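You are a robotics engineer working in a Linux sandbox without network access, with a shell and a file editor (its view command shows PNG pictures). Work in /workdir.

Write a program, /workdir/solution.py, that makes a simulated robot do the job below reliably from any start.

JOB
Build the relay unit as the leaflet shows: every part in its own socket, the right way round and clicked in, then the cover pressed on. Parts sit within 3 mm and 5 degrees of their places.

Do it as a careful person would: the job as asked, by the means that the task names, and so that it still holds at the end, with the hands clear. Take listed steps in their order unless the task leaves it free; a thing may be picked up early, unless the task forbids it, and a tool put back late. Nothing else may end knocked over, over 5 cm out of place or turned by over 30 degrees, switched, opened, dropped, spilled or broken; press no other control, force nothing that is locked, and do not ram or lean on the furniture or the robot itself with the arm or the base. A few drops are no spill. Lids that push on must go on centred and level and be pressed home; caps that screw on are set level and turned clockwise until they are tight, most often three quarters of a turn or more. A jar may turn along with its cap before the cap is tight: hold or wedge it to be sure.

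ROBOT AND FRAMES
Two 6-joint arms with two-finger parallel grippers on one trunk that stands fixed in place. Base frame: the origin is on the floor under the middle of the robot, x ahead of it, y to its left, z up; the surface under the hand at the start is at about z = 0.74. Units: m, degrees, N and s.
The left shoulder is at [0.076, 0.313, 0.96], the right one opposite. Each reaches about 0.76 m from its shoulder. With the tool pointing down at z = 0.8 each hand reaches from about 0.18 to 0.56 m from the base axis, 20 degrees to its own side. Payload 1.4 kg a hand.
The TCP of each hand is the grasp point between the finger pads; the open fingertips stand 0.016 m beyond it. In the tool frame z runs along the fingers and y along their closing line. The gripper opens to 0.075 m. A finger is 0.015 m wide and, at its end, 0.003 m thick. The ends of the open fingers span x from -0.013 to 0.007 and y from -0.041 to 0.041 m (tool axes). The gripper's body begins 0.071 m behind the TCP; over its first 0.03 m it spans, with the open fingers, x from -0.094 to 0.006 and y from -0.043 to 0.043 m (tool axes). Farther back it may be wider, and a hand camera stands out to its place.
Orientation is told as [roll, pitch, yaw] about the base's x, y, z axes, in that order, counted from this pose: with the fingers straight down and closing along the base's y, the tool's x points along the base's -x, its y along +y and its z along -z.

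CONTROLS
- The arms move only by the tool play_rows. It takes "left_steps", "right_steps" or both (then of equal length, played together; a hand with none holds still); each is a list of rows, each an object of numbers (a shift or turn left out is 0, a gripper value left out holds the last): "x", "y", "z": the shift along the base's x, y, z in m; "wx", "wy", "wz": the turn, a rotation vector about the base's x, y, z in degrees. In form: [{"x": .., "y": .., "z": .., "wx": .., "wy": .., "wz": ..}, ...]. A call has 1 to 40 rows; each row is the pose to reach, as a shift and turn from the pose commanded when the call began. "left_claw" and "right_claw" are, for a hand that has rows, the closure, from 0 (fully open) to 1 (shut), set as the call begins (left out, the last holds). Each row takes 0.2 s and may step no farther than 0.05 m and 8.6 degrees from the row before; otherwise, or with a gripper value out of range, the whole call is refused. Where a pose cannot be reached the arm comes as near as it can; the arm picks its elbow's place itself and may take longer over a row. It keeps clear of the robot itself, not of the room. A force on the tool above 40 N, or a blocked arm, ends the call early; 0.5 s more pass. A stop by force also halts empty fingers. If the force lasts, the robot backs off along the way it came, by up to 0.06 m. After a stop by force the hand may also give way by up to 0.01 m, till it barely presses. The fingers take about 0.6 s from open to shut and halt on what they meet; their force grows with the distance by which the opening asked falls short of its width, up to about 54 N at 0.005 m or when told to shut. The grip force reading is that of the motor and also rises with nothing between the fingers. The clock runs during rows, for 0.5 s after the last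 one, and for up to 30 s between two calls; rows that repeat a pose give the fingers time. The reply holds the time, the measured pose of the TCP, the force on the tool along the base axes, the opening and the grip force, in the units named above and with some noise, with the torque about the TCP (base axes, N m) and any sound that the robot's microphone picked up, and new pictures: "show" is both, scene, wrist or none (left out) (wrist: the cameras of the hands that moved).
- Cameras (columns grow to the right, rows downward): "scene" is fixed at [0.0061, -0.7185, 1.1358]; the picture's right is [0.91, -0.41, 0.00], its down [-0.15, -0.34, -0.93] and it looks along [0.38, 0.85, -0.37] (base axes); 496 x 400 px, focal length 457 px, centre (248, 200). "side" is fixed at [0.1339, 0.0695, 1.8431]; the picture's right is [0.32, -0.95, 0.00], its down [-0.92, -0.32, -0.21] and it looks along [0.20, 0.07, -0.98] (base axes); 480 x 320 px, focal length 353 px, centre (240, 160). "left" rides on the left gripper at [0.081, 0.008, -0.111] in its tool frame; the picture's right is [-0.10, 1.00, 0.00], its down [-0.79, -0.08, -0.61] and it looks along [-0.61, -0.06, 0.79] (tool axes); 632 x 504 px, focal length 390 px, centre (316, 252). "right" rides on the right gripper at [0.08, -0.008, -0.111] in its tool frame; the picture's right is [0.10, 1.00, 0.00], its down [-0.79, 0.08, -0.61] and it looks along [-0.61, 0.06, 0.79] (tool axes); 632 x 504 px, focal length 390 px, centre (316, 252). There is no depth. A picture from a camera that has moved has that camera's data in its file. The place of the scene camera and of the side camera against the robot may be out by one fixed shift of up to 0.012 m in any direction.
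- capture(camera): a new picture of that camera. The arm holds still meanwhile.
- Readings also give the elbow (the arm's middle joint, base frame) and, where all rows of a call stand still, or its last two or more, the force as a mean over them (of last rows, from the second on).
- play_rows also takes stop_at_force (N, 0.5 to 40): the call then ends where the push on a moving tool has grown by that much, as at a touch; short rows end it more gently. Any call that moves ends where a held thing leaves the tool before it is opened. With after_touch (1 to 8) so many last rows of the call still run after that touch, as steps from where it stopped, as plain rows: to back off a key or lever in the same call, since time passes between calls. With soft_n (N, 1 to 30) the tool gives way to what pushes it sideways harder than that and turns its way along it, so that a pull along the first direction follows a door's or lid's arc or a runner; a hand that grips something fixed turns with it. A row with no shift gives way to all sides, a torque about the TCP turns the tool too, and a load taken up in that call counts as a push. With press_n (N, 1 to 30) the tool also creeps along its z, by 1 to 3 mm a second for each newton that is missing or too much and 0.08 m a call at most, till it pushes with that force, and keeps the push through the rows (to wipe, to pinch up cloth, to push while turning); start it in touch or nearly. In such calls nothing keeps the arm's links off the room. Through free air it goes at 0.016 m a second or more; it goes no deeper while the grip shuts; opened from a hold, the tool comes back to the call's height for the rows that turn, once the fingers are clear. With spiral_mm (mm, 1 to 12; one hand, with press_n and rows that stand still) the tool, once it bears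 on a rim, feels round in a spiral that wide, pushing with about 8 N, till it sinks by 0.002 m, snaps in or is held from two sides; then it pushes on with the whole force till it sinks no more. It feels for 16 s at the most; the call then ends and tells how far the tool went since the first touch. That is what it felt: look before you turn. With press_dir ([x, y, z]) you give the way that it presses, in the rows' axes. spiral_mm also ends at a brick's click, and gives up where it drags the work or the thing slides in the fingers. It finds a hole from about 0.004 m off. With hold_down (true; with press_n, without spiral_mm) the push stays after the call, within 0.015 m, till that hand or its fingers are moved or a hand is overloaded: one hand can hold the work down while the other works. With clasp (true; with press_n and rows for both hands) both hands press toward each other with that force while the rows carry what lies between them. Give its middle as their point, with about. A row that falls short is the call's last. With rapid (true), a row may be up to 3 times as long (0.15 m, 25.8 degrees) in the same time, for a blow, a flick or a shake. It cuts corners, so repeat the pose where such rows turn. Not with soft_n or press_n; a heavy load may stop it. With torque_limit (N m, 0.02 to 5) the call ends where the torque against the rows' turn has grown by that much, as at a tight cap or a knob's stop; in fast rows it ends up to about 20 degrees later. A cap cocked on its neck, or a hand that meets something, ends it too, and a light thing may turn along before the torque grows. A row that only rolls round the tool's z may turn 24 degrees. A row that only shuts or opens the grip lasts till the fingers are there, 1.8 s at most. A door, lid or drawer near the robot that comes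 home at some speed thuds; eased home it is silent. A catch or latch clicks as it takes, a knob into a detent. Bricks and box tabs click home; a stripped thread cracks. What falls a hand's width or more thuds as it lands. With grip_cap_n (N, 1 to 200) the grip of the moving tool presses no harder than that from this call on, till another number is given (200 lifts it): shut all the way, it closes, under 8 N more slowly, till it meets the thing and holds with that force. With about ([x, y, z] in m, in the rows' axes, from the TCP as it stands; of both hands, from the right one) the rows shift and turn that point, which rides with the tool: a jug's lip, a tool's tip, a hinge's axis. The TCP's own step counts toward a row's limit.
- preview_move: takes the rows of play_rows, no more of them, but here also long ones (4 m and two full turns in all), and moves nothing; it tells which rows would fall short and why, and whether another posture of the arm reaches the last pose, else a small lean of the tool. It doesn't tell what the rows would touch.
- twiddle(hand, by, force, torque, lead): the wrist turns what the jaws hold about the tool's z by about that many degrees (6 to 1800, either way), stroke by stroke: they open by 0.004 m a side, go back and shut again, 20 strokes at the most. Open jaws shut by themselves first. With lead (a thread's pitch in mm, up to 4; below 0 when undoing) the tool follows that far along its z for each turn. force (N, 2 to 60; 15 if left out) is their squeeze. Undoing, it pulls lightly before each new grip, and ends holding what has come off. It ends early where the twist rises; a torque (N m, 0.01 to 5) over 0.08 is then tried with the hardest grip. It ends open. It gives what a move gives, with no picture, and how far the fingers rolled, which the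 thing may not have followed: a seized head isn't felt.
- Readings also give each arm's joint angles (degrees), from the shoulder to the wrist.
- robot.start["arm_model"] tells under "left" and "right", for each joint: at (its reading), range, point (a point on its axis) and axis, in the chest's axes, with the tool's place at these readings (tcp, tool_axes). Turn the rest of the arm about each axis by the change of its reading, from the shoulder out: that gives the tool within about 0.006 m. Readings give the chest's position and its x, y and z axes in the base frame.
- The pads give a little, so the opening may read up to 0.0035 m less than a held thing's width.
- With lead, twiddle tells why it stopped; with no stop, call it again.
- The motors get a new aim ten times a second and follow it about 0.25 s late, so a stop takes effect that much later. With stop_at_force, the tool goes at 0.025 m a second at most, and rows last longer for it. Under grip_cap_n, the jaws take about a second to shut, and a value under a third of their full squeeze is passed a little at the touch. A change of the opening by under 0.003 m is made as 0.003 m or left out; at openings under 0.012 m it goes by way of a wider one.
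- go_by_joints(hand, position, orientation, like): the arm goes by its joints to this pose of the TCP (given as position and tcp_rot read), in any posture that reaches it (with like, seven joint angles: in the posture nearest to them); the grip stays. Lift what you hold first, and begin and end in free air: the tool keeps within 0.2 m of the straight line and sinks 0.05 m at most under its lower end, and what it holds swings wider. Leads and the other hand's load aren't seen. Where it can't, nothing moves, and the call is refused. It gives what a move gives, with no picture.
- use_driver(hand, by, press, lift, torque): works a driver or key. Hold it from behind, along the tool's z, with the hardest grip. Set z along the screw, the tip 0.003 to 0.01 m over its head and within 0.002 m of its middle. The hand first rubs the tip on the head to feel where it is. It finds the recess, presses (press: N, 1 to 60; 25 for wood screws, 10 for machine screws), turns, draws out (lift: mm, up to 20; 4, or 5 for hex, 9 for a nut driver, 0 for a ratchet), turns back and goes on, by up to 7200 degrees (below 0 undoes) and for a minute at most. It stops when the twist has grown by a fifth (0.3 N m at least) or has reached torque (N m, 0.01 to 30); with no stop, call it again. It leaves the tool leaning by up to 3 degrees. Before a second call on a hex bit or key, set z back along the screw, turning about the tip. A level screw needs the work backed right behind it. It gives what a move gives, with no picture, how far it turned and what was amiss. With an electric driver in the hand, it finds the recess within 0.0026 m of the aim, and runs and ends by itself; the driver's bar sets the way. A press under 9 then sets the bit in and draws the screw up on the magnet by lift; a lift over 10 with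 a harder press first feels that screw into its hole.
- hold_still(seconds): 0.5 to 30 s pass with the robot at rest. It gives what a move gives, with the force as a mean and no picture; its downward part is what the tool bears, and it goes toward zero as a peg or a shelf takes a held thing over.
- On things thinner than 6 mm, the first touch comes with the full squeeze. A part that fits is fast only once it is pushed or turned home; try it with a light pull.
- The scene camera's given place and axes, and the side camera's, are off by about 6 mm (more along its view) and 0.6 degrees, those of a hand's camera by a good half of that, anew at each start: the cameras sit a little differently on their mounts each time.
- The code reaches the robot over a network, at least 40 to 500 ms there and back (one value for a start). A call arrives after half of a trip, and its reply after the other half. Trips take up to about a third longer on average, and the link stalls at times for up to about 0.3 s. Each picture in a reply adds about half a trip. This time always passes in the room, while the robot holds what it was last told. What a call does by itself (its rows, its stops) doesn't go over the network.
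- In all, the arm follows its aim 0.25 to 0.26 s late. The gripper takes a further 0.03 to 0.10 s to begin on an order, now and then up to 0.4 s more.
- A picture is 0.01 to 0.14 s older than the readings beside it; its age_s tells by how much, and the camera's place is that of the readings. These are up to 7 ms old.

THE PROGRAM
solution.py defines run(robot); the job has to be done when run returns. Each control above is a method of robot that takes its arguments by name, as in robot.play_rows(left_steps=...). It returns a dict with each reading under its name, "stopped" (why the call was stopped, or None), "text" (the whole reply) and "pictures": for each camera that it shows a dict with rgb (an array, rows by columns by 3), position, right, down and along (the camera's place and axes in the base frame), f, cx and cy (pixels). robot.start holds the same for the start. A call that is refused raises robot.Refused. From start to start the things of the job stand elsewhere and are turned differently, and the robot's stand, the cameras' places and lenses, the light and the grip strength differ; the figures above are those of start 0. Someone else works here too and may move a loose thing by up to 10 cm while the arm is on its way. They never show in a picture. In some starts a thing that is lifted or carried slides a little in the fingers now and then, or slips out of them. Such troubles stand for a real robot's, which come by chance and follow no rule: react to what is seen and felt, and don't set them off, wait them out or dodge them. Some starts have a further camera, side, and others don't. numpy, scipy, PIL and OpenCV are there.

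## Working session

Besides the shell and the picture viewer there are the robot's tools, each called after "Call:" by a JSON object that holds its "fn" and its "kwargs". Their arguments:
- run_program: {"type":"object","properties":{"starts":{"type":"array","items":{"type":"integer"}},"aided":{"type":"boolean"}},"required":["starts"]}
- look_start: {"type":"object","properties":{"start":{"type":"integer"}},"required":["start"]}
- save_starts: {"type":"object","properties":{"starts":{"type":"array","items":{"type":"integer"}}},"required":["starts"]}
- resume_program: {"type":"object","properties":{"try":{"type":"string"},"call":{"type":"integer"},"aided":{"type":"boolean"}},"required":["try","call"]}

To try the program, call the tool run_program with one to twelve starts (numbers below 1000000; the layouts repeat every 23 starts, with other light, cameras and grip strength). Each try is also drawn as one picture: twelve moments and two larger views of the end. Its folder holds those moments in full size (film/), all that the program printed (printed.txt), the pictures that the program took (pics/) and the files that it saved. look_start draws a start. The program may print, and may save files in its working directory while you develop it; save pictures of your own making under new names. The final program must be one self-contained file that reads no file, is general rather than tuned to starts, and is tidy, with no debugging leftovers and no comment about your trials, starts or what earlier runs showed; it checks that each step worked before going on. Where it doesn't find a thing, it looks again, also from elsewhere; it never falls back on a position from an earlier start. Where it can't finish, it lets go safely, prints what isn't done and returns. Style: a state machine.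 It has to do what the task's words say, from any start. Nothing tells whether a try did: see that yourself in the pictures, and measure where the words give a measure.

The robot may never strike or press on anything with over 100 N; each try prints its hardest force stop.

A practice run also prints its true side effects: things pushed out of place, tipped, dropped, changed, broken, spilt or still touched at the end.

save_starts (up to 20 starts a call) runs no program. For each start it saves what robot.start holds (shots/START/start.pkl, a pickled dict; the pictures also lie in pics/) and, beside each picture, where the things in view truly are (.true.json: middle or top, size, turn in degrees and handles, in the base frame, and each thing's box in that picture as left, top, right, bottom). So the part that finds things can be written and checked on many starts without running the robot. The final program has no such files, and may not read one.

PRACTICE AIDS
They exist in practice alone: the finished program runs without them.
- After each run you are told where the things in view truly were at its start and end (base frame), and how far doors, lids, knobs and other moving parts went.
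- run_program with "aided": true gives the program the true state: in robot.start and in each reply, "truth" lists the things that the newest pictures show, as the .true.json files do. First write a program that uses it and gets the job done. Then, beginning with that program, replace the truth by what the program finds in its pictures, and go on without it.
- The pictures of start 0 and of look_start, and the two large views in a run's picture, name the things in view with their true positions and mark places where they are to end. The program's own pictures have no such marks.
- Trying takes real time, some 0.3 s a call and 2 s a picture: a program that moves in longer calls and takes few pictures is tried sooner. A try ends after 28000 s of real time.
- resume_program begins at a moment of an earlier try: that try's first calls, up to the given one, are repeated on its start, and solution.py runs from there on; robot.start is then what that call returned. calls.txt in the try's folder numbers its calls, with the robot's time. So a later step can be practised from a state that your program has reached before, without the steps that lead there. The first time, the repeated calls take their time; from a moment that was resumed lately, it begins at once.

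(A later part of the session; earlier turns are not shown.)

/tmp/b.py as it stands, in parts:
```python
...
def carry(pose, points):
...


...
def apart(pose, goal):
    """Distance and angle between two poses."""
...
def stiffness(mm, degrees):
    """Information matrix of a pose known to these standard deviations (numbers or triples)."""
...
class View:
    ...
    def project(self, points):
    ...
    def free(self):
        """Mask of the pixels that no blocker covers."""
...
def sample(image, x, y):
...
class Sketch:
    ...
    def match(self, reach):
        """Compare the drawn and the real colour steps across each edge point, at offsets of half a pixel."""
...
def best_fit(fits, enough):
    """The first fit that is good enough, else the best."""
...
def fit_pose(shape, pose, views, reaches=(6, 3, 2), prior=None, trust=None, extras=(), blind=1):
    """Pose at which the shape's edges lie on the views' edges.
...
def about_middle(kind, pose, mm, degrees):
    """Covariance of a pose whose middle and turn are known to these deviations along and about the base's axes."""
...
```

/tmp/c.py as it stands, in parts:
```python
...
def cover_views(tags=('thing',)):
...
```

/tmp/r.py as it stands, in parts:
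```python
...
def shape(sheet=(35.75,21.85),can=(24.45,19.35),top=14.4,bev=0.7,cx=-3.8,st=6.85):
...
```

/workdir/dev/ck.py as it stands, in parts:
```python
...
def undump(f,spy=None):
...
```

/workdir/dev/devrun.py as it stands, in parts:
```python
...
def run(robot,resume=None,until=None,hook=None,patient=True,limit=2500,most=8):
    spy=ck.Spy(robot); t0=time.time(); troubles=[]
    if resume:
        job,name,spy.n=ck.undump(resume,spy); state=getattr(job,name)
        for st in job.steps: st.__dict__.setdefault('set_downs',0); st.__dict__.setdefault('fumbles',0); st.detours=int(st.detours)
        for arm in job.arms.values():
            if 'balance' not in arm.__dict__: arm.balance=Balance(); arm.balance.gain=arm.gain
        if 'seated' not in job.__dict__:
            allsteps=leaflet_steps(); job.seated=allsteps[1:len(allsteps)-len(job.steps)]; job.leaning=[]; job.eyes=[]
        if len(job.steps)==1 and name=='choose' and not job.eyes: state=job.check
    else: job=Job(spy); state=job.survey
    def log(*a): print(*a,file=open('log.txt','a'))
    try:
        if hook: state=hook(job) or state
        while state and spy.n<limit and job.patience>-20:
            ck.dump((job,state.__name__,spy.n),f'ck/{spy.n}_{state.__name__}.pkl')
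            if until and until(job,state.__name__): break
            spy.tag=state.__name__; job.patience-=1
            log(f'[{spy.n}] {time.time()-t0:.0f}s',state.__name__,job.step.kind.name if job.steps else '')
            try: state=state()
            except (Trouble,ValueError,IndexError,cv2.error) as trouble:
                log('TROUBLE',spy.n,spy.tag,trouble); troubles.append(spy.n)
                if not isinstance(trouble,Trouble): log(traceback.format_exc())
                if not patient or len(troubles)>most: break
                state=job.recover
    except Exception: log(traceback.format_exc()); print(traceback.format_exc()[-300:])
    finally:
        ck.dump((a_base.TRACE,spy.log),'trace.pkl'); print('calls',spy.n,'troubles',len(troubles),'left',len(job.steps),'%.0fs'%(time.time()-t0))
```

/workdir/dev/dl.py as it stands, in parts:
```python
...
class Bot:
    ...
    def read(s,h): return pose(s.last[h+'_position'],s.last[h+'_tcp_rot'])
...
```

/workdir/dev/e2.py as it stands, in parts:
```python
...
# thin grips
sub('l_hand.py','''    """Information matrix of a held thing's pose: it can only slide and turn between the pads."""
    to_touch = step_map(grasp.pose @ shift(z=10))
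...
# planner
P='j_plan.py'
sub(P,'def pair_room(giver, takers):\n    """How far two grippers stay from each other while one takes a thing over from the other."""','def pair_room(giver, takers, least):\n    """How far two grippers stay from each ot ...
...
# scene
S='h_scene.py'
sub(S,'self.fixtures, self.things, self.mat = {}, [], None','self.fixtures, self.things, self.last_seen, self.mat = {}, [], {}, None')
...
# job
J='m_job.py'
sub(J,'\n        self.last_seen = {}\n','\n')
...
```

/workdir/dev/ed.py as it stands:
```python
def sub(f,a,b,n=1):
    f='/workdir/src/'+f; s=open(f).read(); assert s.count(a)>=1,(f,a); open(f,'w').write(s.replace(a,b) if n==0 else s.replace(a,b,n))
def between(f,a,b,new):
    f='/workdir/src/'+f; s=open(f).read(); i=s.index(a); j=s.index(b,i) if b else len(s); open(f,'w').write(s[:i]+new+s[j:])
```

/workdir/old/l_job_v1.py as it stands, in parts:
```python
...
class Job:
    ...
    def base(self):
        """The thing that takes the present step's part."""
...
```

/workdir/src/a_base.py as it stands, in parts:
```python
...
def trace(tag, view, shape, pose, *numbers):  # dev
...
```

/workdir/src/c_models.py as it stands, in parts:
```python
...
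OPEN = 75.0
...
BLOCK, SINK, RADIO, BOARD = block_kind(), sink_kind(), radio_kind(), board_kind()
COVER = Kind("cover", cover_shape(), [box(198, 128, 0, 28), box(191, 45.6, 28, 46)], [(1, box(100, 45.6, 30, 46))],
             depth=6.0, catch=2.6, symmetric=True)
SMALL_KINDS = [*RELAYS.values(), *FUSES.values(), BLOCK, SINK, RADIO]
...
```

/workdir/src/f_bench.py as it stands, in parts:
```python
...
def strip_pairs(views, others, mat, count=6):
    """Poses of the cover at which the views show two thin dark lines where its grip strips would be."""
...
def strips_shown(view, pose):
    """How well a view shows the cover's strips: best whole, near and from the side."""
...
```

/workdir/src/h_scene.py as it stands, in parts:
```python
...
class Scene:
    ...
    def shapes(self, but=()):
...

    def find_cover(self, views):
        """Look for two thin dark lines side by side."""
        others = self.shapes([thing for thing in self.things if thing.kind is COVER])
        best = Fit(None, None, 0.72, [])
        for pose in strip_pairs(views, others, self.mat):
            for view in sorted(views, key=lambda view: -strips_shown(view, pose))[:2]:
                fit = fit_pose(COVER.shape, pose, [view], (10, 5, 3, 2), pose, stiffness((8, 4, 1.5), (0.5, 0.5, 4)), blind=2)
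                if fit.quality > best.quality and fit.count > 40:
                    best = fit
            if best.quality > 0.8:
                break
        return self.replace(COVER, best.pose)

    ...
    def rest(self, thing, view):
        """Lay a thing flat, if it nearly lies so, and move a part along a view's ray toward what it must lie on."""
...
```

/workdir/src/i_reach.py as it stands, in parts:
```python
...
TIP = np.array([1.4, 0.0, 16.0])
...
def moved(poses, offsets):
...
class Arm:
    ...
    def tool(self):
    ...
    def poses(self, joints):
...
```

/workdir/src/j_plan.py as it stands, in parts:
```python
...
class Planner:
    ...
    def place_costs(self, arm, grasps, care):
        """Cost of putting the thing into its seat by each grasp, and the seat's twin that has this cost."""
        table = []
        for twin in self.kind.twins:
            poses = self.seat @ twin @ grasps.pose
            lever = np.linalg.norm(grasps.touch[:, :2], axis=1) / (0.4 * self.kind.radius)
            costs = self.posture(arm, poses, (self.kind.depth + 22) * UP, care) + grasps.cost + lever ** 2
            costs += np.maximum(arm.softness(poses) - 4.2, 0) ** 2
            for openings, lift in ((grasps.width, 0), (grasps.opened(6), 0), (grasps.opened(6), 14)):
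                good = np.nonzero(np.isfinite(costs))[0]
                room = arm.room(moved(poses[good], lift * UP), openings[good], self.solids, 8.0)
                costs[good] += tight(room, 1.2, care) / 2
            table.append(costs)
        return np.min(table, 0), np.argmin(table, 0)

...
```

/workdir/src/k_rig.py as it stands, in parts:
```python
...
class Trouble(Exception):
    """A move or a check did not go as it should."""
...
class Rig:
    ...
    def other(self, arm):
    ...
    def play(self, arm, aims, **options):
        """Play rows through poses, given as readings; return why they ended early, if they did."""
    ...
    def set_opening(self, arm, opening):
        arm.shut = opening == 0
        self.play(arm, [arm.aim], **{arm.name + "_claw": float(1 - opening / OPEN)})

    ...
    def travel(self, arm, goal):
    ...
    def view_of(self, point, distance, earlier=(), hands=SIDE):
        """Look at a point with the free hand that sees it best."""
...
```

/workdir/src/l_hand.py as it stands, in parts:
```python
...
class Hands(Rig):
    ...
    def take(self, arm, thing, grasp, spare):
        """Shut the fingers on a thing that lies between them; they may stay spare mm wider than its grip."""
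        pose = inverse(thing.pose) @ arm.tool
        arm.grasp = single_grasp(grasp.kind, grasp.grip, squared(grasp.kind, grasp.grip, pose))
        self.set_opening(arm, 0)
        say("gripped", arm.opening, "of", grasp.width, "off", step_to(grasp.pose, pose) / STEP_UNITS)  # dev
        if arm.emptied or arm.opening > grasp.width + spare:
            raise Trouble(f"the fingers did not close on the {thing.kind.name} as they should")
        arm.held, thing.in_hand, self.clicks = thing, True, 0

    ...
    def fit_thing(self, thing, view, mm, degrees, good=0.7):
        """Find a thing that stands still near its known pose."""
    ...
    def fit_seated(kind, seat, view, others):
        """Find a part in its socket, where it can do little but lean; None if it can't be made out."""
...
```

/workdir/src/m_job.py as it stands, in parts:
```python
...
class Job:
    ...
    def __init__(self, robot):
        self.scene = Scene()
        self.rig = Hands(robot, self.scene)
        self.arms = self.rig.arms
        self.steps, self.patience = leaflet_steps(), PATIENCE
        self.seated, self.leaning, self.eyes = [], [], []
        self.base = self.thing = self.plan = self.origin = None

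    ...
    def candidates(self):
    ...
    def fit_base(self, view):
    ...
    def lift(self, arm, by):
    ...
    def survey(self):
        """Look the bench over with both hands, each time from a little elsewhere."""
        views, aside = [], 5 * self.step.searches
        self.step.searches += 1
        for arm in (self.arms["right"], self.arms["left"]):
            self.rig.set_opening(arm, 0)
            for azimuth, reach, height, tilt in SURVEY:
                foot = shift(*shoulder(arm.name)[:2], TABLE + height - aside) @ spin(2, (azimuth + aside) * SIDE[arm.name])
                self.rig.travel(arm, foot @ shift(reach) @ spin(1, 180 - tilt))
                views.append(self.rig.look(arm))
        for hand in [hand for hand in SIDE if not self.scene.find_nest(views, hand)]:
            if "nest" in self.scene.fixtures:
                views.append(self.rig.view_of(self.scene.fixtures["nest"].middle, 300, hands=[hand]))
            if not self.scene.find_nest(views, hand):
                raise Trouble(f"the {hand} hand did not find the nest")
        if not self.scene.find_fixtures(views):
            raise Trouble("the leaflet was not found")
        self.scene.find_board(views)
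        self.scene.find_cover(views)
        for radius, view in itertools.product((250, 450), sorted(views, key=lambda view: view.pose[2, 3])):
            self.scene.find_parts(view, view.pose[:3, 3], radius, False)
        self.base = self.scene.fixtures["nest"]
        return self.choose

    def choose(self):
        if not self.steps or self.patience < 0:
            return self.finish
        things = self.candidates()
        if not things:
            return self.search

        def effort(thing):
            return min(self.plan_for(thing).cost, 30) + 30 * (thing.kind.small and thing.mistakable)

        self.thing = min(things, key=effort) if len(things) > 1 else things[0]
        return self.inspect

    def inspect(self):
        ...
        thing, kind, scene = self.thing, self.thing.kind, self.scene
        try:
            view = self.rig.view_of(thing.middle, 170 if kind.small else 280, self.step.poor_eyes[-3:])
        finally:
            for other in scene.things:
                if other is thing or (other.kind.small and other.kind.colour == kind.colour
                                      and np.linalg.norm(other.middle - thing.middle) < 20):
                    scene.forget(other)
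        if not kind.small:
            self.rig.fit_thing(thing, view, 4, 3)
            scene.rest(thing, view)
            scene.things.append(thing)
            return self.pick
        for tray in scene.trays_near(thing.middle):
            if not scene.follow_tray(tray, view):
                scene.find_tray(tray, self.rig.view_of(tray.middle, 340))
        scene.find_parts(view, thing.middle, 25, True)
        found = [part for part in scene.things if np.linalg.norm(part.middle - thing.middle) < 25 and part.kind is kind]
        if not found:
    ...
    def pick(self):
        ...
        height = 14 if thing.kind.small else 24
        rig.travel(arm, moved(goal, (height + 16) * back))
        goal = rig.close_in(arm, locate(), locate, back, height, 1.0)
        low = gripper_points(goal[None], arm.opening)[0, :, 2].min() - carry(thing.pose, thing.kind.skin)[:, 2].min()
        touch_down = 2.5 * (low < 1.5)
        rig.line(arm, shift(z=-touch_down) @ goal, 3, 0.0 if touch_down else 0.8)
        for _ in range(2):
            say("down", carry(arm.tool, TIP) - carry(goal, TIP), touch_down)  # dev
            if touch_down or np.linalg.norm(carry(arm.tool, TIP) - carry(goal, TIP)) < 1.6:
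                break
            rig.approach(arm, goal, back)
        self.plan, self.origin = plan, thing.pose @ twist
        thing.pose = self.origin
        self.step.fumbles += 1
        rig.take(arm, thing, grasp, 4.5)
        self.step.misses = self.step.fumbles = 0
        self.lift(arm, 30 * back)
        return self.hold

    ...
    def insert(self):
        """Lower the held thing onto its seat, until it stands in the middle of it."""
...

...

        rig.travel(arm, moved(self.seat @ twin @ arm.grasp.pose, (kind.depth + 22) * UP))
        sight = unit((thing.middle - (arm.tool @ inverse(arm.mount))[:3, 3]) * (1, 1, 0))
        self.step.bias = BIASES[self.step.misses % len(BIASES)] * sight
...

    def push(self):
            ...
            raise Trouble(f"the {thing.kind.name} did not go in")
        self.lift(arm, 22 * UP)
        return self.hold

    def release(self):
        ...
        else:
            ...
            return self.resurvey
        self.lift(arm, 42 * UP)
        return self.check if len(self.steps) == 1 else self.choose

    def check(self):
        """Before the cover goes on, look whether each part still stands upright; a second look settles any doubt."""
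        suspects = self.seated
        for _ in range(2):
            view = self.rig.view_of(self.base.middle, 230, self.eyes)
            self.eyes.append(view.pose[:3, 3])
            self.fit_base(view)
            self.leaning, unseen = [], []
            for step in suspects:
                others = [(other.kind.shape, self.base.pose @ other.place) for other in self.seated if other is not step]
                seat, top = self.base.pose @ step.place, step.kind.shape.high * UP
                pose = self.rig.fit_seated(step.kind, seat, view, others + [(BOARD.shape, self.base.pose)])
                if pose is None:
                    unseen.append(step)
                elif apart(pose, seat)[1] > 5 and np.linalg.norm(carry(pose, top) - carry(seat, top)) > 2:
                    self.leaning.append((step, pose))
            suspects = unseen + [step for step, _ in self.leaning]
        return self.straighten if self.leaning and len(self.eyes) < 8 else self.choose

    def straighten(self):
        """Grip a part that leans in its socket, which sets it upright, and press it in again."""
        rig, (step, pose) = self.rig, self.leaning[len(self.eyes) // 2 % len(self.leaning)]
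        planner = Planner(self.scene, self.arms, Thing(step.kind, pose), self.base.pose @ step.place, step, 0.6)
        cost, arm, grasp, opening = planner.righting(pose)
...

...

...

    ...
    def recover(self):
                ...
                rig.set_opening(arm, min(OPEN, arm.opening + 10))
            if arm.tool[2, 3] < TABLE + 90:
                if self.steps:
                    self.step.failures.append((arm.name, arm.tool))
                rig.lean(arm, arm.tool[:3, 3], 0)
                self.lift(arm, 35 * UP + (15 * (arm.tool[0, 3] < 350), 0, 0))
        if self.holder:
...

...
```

```bash
cd /workdir; cat > /tmp/a.py <<'E'
import sys; sys.path.insert(0,'/tmp')
from c import *
rng=np.random.default_rng(0)
def local(v,p):
    t=np.linalg.inv(about_middle(COVER,p,(2,2,1),(1.5,1.5,3)))
    return best_fit((fit_pose(COVER.shape,p,[v],r,p,t,[],len(r)-2) for r in ((6,3,2),(18,9,4,2))),0.7)
def profile(view,pose,y):
    along=np.arange(-160,161,2.0)
    x,r=np.moveaxis(view.project(carry(pose,np.array([[(s,y,z) for s in along] for z in (25,38,40,42,55)]))),-1,0)
    g=sample(view.smooth.mean(2),x,r); seen=sample(np.pad(view.free()[1:-1,1:-1],1),x,r).min(0)
    return np.where(seen>0,1-g[1:4].min(0)/np.minimum(g[0],g[4]),np.nan)
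import pickle
D=[];ims=[]
for d,k,v,pose,q in cover_views():
    if k!=1: continue
    P=np.array([profile(v,pose,y) for y in (-67.8,-22.6,22.6,67.8)]); ims.append(P); ims.append(np.full((1,161),np.nan))
im=np.vstack(ims); rgb=np.dstack([np.clip(255-np.nan_to_num(im)*500,0,255)]*3); rgb[np.isnan(im)]=(255,200,160); rgb[:,[55,105],0:2]*=0.7
cv2.imwrite('view/a.png',cv2.resize(rgb.astype(np.uint8),None,fx=5,fy=5,interpolation=cv2.INTER_NEAREST))
E
python /tmp/a.py
```

```text
(no output)
```

View /workdir/view/a.png

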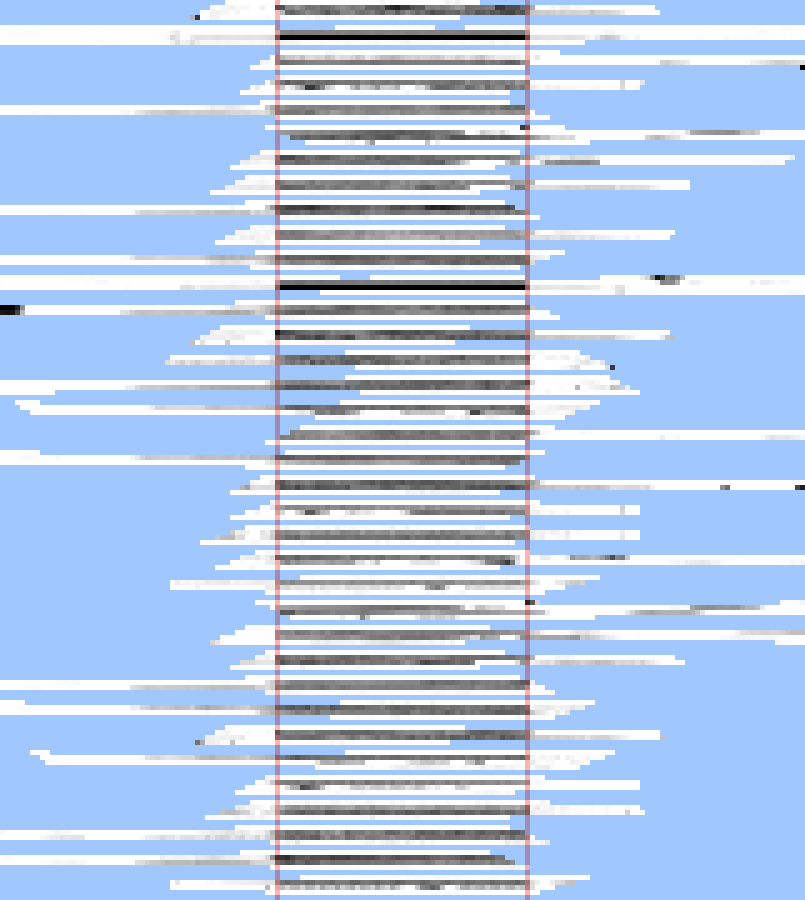

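```bash
cd /workdir; cat dev/tt.py | head -20; cat > /tmp/a.py <<'E'
import sys; sys.path.insert(0,'/workdir/dev')
from devrun import *
import glob
for d in sorted(glob.glob('runs/05[26]_start*')+glob.glob('runs/062_start*')):
    try: T,log=ck.undump(d+'/trace.pkl')
    except Exception as e: continue
    last=None
    for l in log:
        for t in l.get('truth') or []:
            if t.get('name')=='clear cover':
                p=np.array(t['middle'])*1000
                if last is not None and np.linalg.norm(p-last[0])>8 and p[2]<766 and last[0][2]<766: print(d[5:],'cover moved',p-last[0],'between',last[1:],(l['n'],l['tag']),'of',log[-1]['n'])
                last=(p,l['n'],l['tag'])
E
python /tmp/a.py
```

```text
"tt.py RUN a b name : truth of things along calls"
import sys,glob; sys.path.insert(0,'/workdir/dev'); import ck, numpy as np
T,L=ck.undump(sorted(glob.glob(f"/workdir/runs/{sys.argv[1]}*"))[0]+'/trace.pkl')
seen={}; n=0
for l in L:
    if int(sys.argv[2])<=l['n']<=int(sys.argv[3]) and l.get('truth'):
        for t in l['truth']:
            if any(s in t['name'] for s in sys.argv[4:]):
                d={k:v for k,v in t.items() if k in('centre','yaw','tilt')}
                key=np.r_[np.array(d['centre'])*1000,d.get('yaw',0),d.get('tilt',0)]
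                old=seen.setdefault(t['name'],[]); many=sum(u['name']==t['name'] for u in l['truth'])>1 or 'block' in t['name'] or 'relay' in t['name']
                if all(np.abs(key-k).max()>1.5 for k in (old if many else old[-1:])) and n<70: print(l['n'],l['tag'],t['name'],*d.values()); old.append(key); n+=1Traceback (most recent call last):
  File "/tmp/a.py", line 11, in <module>
    p=np.array(t['middle'])*1000
               ~^^^^^^^^^^
KeyError: 'middle'
```

```bash
cd /workdir; sed -i "s/t\['middle'\]/t['centre']/" /tmp/a.py; python /tmp/a.py
```

```text
052_start233 cover moved [-29. -55.   0.] between (197, 'inspect') (198, 'inspect') of 1055
052_start260 cover moved [-21. -17.   0.] between (664, 'drag') (665, 'drag') of 1502
```

```bash
cd /workdir; cat > /tmp/a.py <<'E'
import glob,re,numpy as np
D=[]
for d in sorted(glob.glob('runs/0[56]*_start*')):
    try: L=open(d+'/log.txt').read().split('\n')
    except: continue
    prev=''
    for i,l in enumerate(L):
        m=re.match(r'\[(\d+)\] \d+s (\w+) (.*)',l)
        if m: cur=m.group(3); n=m.group(1)
        if l.strip().startswith('down') and l.strip().endswith('0.00'):
            v=[float(x) for x in l.split('[')[1].split(']')[0].split()]
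            nxt=next((x for x in L[i:i+6] if 'gripped' in x),'')
            D.append((np.linalg.norm(v),v[2],d[5:],n,cur,'down' in prev,nxt.strip()[:24]))
        prev=l
D.sort(reverse=True); print(len(D))
for x in D[:14]: print(*[round(y,1) if isinstance(y,float) else y for y in x])
print(np.percentile([x[0] for x in D],[50,90,99]))
E
python /tmp/a.py; for r in 267 280 296; do grep "seated [a-z]" runs/062_start$r/log.txt | sed 's/ *seated //; s/\[.*//' | awk '{printf "%s%s %s/%s | ", substr($1,1,1),substr($2,1,2),$(NF-1),$NF}'; echo; done
```

```text
818
4.8 -4.5 056_start256 822 terminal block False gripped 14.70 of 15.70 o
4.6 4.6 050_start234 745 terminal block True gripped 14.70 of 15.70 o
4.4 -4.4 062_start296 901 terminal block False gripped 14.70 of 15.70 o
4.1 -3.9 062_start288 1002 heat sink False gripped 30.90 of 32.00 o
3.9 2.9 055_start260 1268 terminal block True gripped 14.80 of 15.70 o
3.9 3.2 055_start260 1268 terminal block False gripped 14.80 of 15.70 o
3.8 3.6 056_start256 822 terminal block True gripped 14.70 of 15.70 o
3.6 3.5 052_start260 747 green fuse False gripped 11.80 of 18.90 o
3.6 -3.5 050_start234 745 terminal block False gripped 14.70 of 15.70 o
3.5 -2.3 052_start246 78 orange relay False gripped 12.20 of 13.10 o
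3.3 2.4 050_start243 622 terminal block True gripped 14.70 of 15.70 o
3.2 -2.7 062_start296 1031 heat sink False gripped 19.00 of 20.00 o
3.2 1.8 062_start269 178 blue relay False gripped 28.00 of 29.30 o
3.2 2.6 056_start264 158 blue relay False gripped 29.70 of 32.00 o
[1.07934917 2.04571961 3.53866793]
ore 0.92/78 | bre 0.91/276 | bre 0.91/191 | ore 0.91/78 | rfu 0.91/63 | yfu 0.93/60 | bfu 0.85/35 | gfu 0.86/44 | tbl 0.00/0 | tbl 0.91/222 | tbl 0.89/156 | tbl 0.86/140 | hsi 0.91/465 | rmo 0.91/239 | tbl 0.89/33 | 
ore 0.94/66 | bre 0.90/283 | bre 0.90/180 | ore 0.92/151 | rfu 0.89/42 | yfu 0.93/65 | bfu 0.90/45 | gfu 0.85/42 | tbl 0.00/0 | tbl 0.91/224 | tbl 0.87/142 | tbl 0.86/129 | hsi 0.89/460 | rmo 0.90/220 | tbl 0.88/110 | 
ore 0.88/282 | bre 0.89/227 | bre 0.89/216 | ore 0.87/215 | rfu 0.85/60 | yfu 0.91/49 | bfu 0.88/39 | gfu 0.87/48 | tbl 0.00/0 | tbl 0.89/151 | tbl 0.89/182 | tbl 0.88/181 | hsi 0.88/698 | rmo 0.87/219 | tbl 0.91/70 | 
```

```bash
cd /workdir; sed -n 152,166p src/c_models.py; cat > /tmp/e.py <<'E'
from ed import sub
sub('h_scene.py','''    def find_cover(self, views):
        """Look for two thin dark lines side by side."""
        others = self.shapes([thing for thing in self.things if thing.kind is COVER])
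        best = Fit(None, None, 0.72, [])
        for pose in strip_pairs(views, others, self.mat):
            for view in sorted(views, key=lambda view: -strips_shown(view, pose))[:2]:
                fit = fit_pose(COVER.shape, pose, [view], (10, 5, 3, 2), pose, stiffness((8, 4, 1.5), (0.5, 0.5, 4)), blind=2)
                if fit.quality > best.quality and fit.count > 40:
                    best = fit
            if best.quality > 0.8:
                break''','''    def find_cover(self, views, least=0.72):
        """Look for two thin dark lines side by side; one strip and one of the cover's faint edges fit less well."""
        others = self.shapes([thing for thing in self.things if thing.kind is COVER])
        best = Fit(None, None, least, [])
        for pose in strip_pairs(views, others, self.mat):
            for view in sorted(views, key=lambda view: -strips_shown(view, pose))[:2]:
                fit = fit_pose(COVER.shape, pose, [view], (10, 5, 3, 2), pose, stiffness((8, 4, 1.5), (0.5, 0.5, 4)), blind=4)
                say("cover", fit.quality, fit.count, fit.pose[:3, 3])  # dev
                if fit.quality > best.quality and fit.count > 40:
                    best = fit
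            if best.quality > 0.85:
                break''')
sub('m_job.py','''        if not kind.small:
            self.rig.fit_thing(thing, view, 4, 3)
''','''        if kind is COVER:
            self.thing = scene.find_cover([view], max(0.72, 0.83 - 0.03 * len(self.step.poor_eyes)))
            if self.thing is None:
                self.step.poor_eyes.append(view.pose[:3, 3])
                return self.choose
            scene.rest(self.thing, view)
            return self.pick if np.linalg.norm(self.thing.middle - thing.middle) < 20 else self.inspect
        if kind is BOARD:
            self.rig.fit_thing(thing, view, 4, 3)
''')
sub('m_job.py','''            if touch_down or np.linalg.norm(carry(arm.tool, TIP) - carry(goal, TIP)) < 1.6:
                break
''','''            miss = np.linalg.norm(carry(arm.tool, TIP) - carry(goal, TIP))
            if miss > 8:
                self.step.fumbles += 1
                raise Trouble(f"the fingers did not get down to the {thing.kind.name}")
            if touch_down or miss < 1.6:
                break
''')
sub('k_rig.py','''        self.play(arm, [arm.aim], **{arm.name + "_claw": float(1 - opening / OPEN)})''','''        return self.play(arm, [arm.aim], **{arm.name + "_claw": float(1 - opening / OPEN)})''')
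sub('m_job.py','''        self.seated, self.leaning, self.eyes = [], [], []
''','''        self.seated, self.leaning, self.checked, self.rightings = [], [], False, 0
''')
sub('m_job.py','''            return self.finish
        things = self.candidates()''','''            return self.finish
        if self.step.kind is COVER and not self.checked:
            return self.check
        things = self.candidates()''')
sub('m_job.py','''        return self.check if len(self.steps) == 1 else self.choose
''','''        return self.choose
''')
s=open('/workdir/src/m_job.py').read()
a=s.index('    def check(self):'); b=s.index('    def straighten')
s=s[:a]+'''    def check(self):
        """Before the cover goes on, look at each half of the unit until each part was seen upright or twice leaning."""
        leans, eyes, self.checked = {step: [] for step in self.seated}, [], True
        for side in (-1, 1) * 3:
            doubtful = [step for step, poses in leans.items() if len(poses) < 2 and side * step.place[0, 3] >= 0]
            if not doubtful:
                continue
            view = self.rig.view_of(carry(self.base.pose, (50 * side, 0, 15)), 230, eyes)
            eyes.append(view.pose[:3, 3])
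            self.fit_base(view)
            for step in doubtful:
                others = [(other.kind.shape, self.base.pose @ other.place) for other in self.seated if other is not step]
                seat, top = self.base.pose @ step.place, step.kind.shape.high * UP
                pose = self.rig.fit_seated(step.kind, seat, view, others + [(BOARD.shape, self.base.pose)])
                if pose is None:
                    continue
                leans[step].append(pose)
                if apart(pose, seat)[1] < 5 or np.linalg.norm(carry(pose, top) - carry(seat, top)) < 2:
                    del leans[step]
        self.leaning = [(step, poses[-1]) for step, poses in leans.items() if poses]
        return self.straighten if self.leaning and self.rightings < 4 else self.choose

'''+s[b:]
open('/workdir/src/m_job.py','w').write(s)
sub('m_job.py','''        rig, (step, pose) = self.rig, self.leaning[len(self.eyes) // 2 % len(self.leaning)]
''','''        rig, (step, pose) = self.rig, self.leaning[self.rightings % len(self.leaning)]
        self.checked, self.rightings = False, self.rightings + 1
''')
sub('m_job.py','''        self.lift(arm, 42 * UP)
        return self.check
''','''        self.lift(arm, 42 * UP)
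        return self.choose
''')
sub('m_job.py','''        rig.travel(arm, moved(self.seat @ twin @ arm.grasp.pose, (kind.depth + 22) * UP))
''','''        self.checked = False
        rig.travel(arm, moved(self.seat @ twin @ arm.grasp.pose, kind.hover * UP))
''')
sub('m_job.py','''        self.lift(arm, 22 * UP)
        return self.hold''','''        self.lift(arm, (thing.kind.hover - 5) * UP)
        return self.hold''')
sub('m_job.py','''            if arm.tool[2, 3] < TABLE + 90:
''','''            rise = max(35, arm.held.kind.hover if arm.held else 0)
            if arm.tool[2, 3] < TABLE + 55 + rise:
''')
sub('m_job.py','self.lift(arm, 35 * UP + (15','self.lift(arm, rise * UP + (15')
sub('j_plan.py','(self.kind.depth + 22) * UP, care)','self.kind.hover * UP, care)')
sub('../dev/devrun.py',"        if len(job.steps)==1 and name=='choose' and not job.eyes: state=job.check\n","        job.__dict__.setdefault('checked',False); job.__dict__.setdefault('rightings',0)\n")
E
cd dev; PYTHONPATH=. python /tmp/e.py
```

```text
    for y in range(-8, 9, 4):
        shape.patch(rect(6.25, 1.7, 13.45, y), 6.85, "gold")
    return shape.done()


class Kind:
    """A sort of thing: what it looks like and the room it takes.

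    grips are the (axis, box) pairs across which it can be held, stands the numbers in RESTING of the ways in which it
    can be set down. depth is how high over its seat it stands on the rim, catch how high when it has found the way in.
    """

    def __init__(self, name, shape, solids, grips=(), colour=None, stands=(0,), depth=0.0, catch=0.0, symmetric=False):
        self.name, self.shape, self.solids, self.grips, self.colour = name, shape, solids, grips, colour
        self.stands, self.depth, self.catch = stands, depth, catch
```

```bash
cd /workdir; cat > /tmp/e.py <<'E'
from ed import sub
sub('c_models.py','''    can be set down. depth is how high over its seat it stands on the rim, catch how high when it has found the way in.
    """

    def __init__(self, name, shape, solids, grips=(), colour=None, stands=(0,), depth=0.0, catch=0.0, symmetric=False):
        self.name, self.shape, self.solids, self.grips, self.colour = name, shape, solids, grips, colour
        self.stands, self.depth, self.catch = stands, depth, catch
''','''    can be set down. depth is how high over its seat it stands on the rim, catch how high when it has found the way in,
    and spare how much higher than depth it has to be carried.
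    """

    def __init__(self, name, shape, solids, grips=(), colour=None, stands=(0,), depth=0.0, catch=0.0, symmetric=False, spare=22.0):
        self.name, self.shape, self.solids, self.grips, self.colour = name, shape, solids, grips, colour
        self.stands, self.depth, self.catch, self.hover = stands, depth, catch, depth + spare
''')
sub('c_models.py','depth=6.0, catch=2.6, symmetric=True)','depth=6.0, catch=2.6, symmetric=True, spare=57.0)')
sub('l_hand.py','''        self.set_opening(arm, 0)
        say("gripped"''','''        stopped = self.set_opening(arm, 0)
        say("gripped"''')
sub('l_hand.py','if arm.emptied or arm.opening > grasp.width + spare:','if stopped or arm.emptied or arm.opening > grasp.width + spare:')
E
cd dev; PYTHONPATH=. python /tmp/e.py; cd ..; cat > /tmp/a.py <<'E'
import sys; sys.path.insert(0,'/workdir/dev')
from devrun import *
import glob,collections
C=collections.Counter()
for d in sorted(glob.glob('runs/05[26]_start*')+glob.glob('runs/062_start*')):
    try: T,log=ck.undump(d+'/trace.pkl')
    except Exception as e: continue
    for l in log:
        if any(k.endswith('claw') and v==1.0 for k,v in l['kw'].items()):
            why=l['stopped'] or next((why for why in ("out of reach", "leant on") if why in l["text"]), None)
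            C[l['tag'],str(why)[:70]]+=1
for k,v in C.items(): print(k,v)
E
python /tmp/a.py; cat dev/res.sh; ls runs/062_start285/ck | sort -n | tail -12 | tr '\n' ' '
```

```text
('survey', 'None') 74
('pick', 'None') 815
('hand_over', 'None') 437
('drag', 'None') 141
('pick', 'stopped in row 1 (right hand): the held thing left the tool; the comma') 1
#!/bin/bash
# res.sh RUN_startS call state [until-expr]
cat > /workdir/solution.py <<P
import sys; sys.path.insert(0,'/workdir/dev')
import devrun
def run(robot): devrun.run(robot,resume='/workdir/runs/$1/ck/$2_$3.pkl',limit=2400,until=lambda job,name: ${4:-False})
P
ls /workdir/runs/$1/ck/$2_$3.pkl
1314_check.pkl 1319_choose.pkl 1319_inspect.pkl 1321_pick.pkl 1335_hold.pkl 1336_hand_over.pkl 1360_hold.pkl 1361_insert.pkl 1373_push.pkl 1378_release.pkl 1381_choose.pkl 1381_finish.pkl 
```

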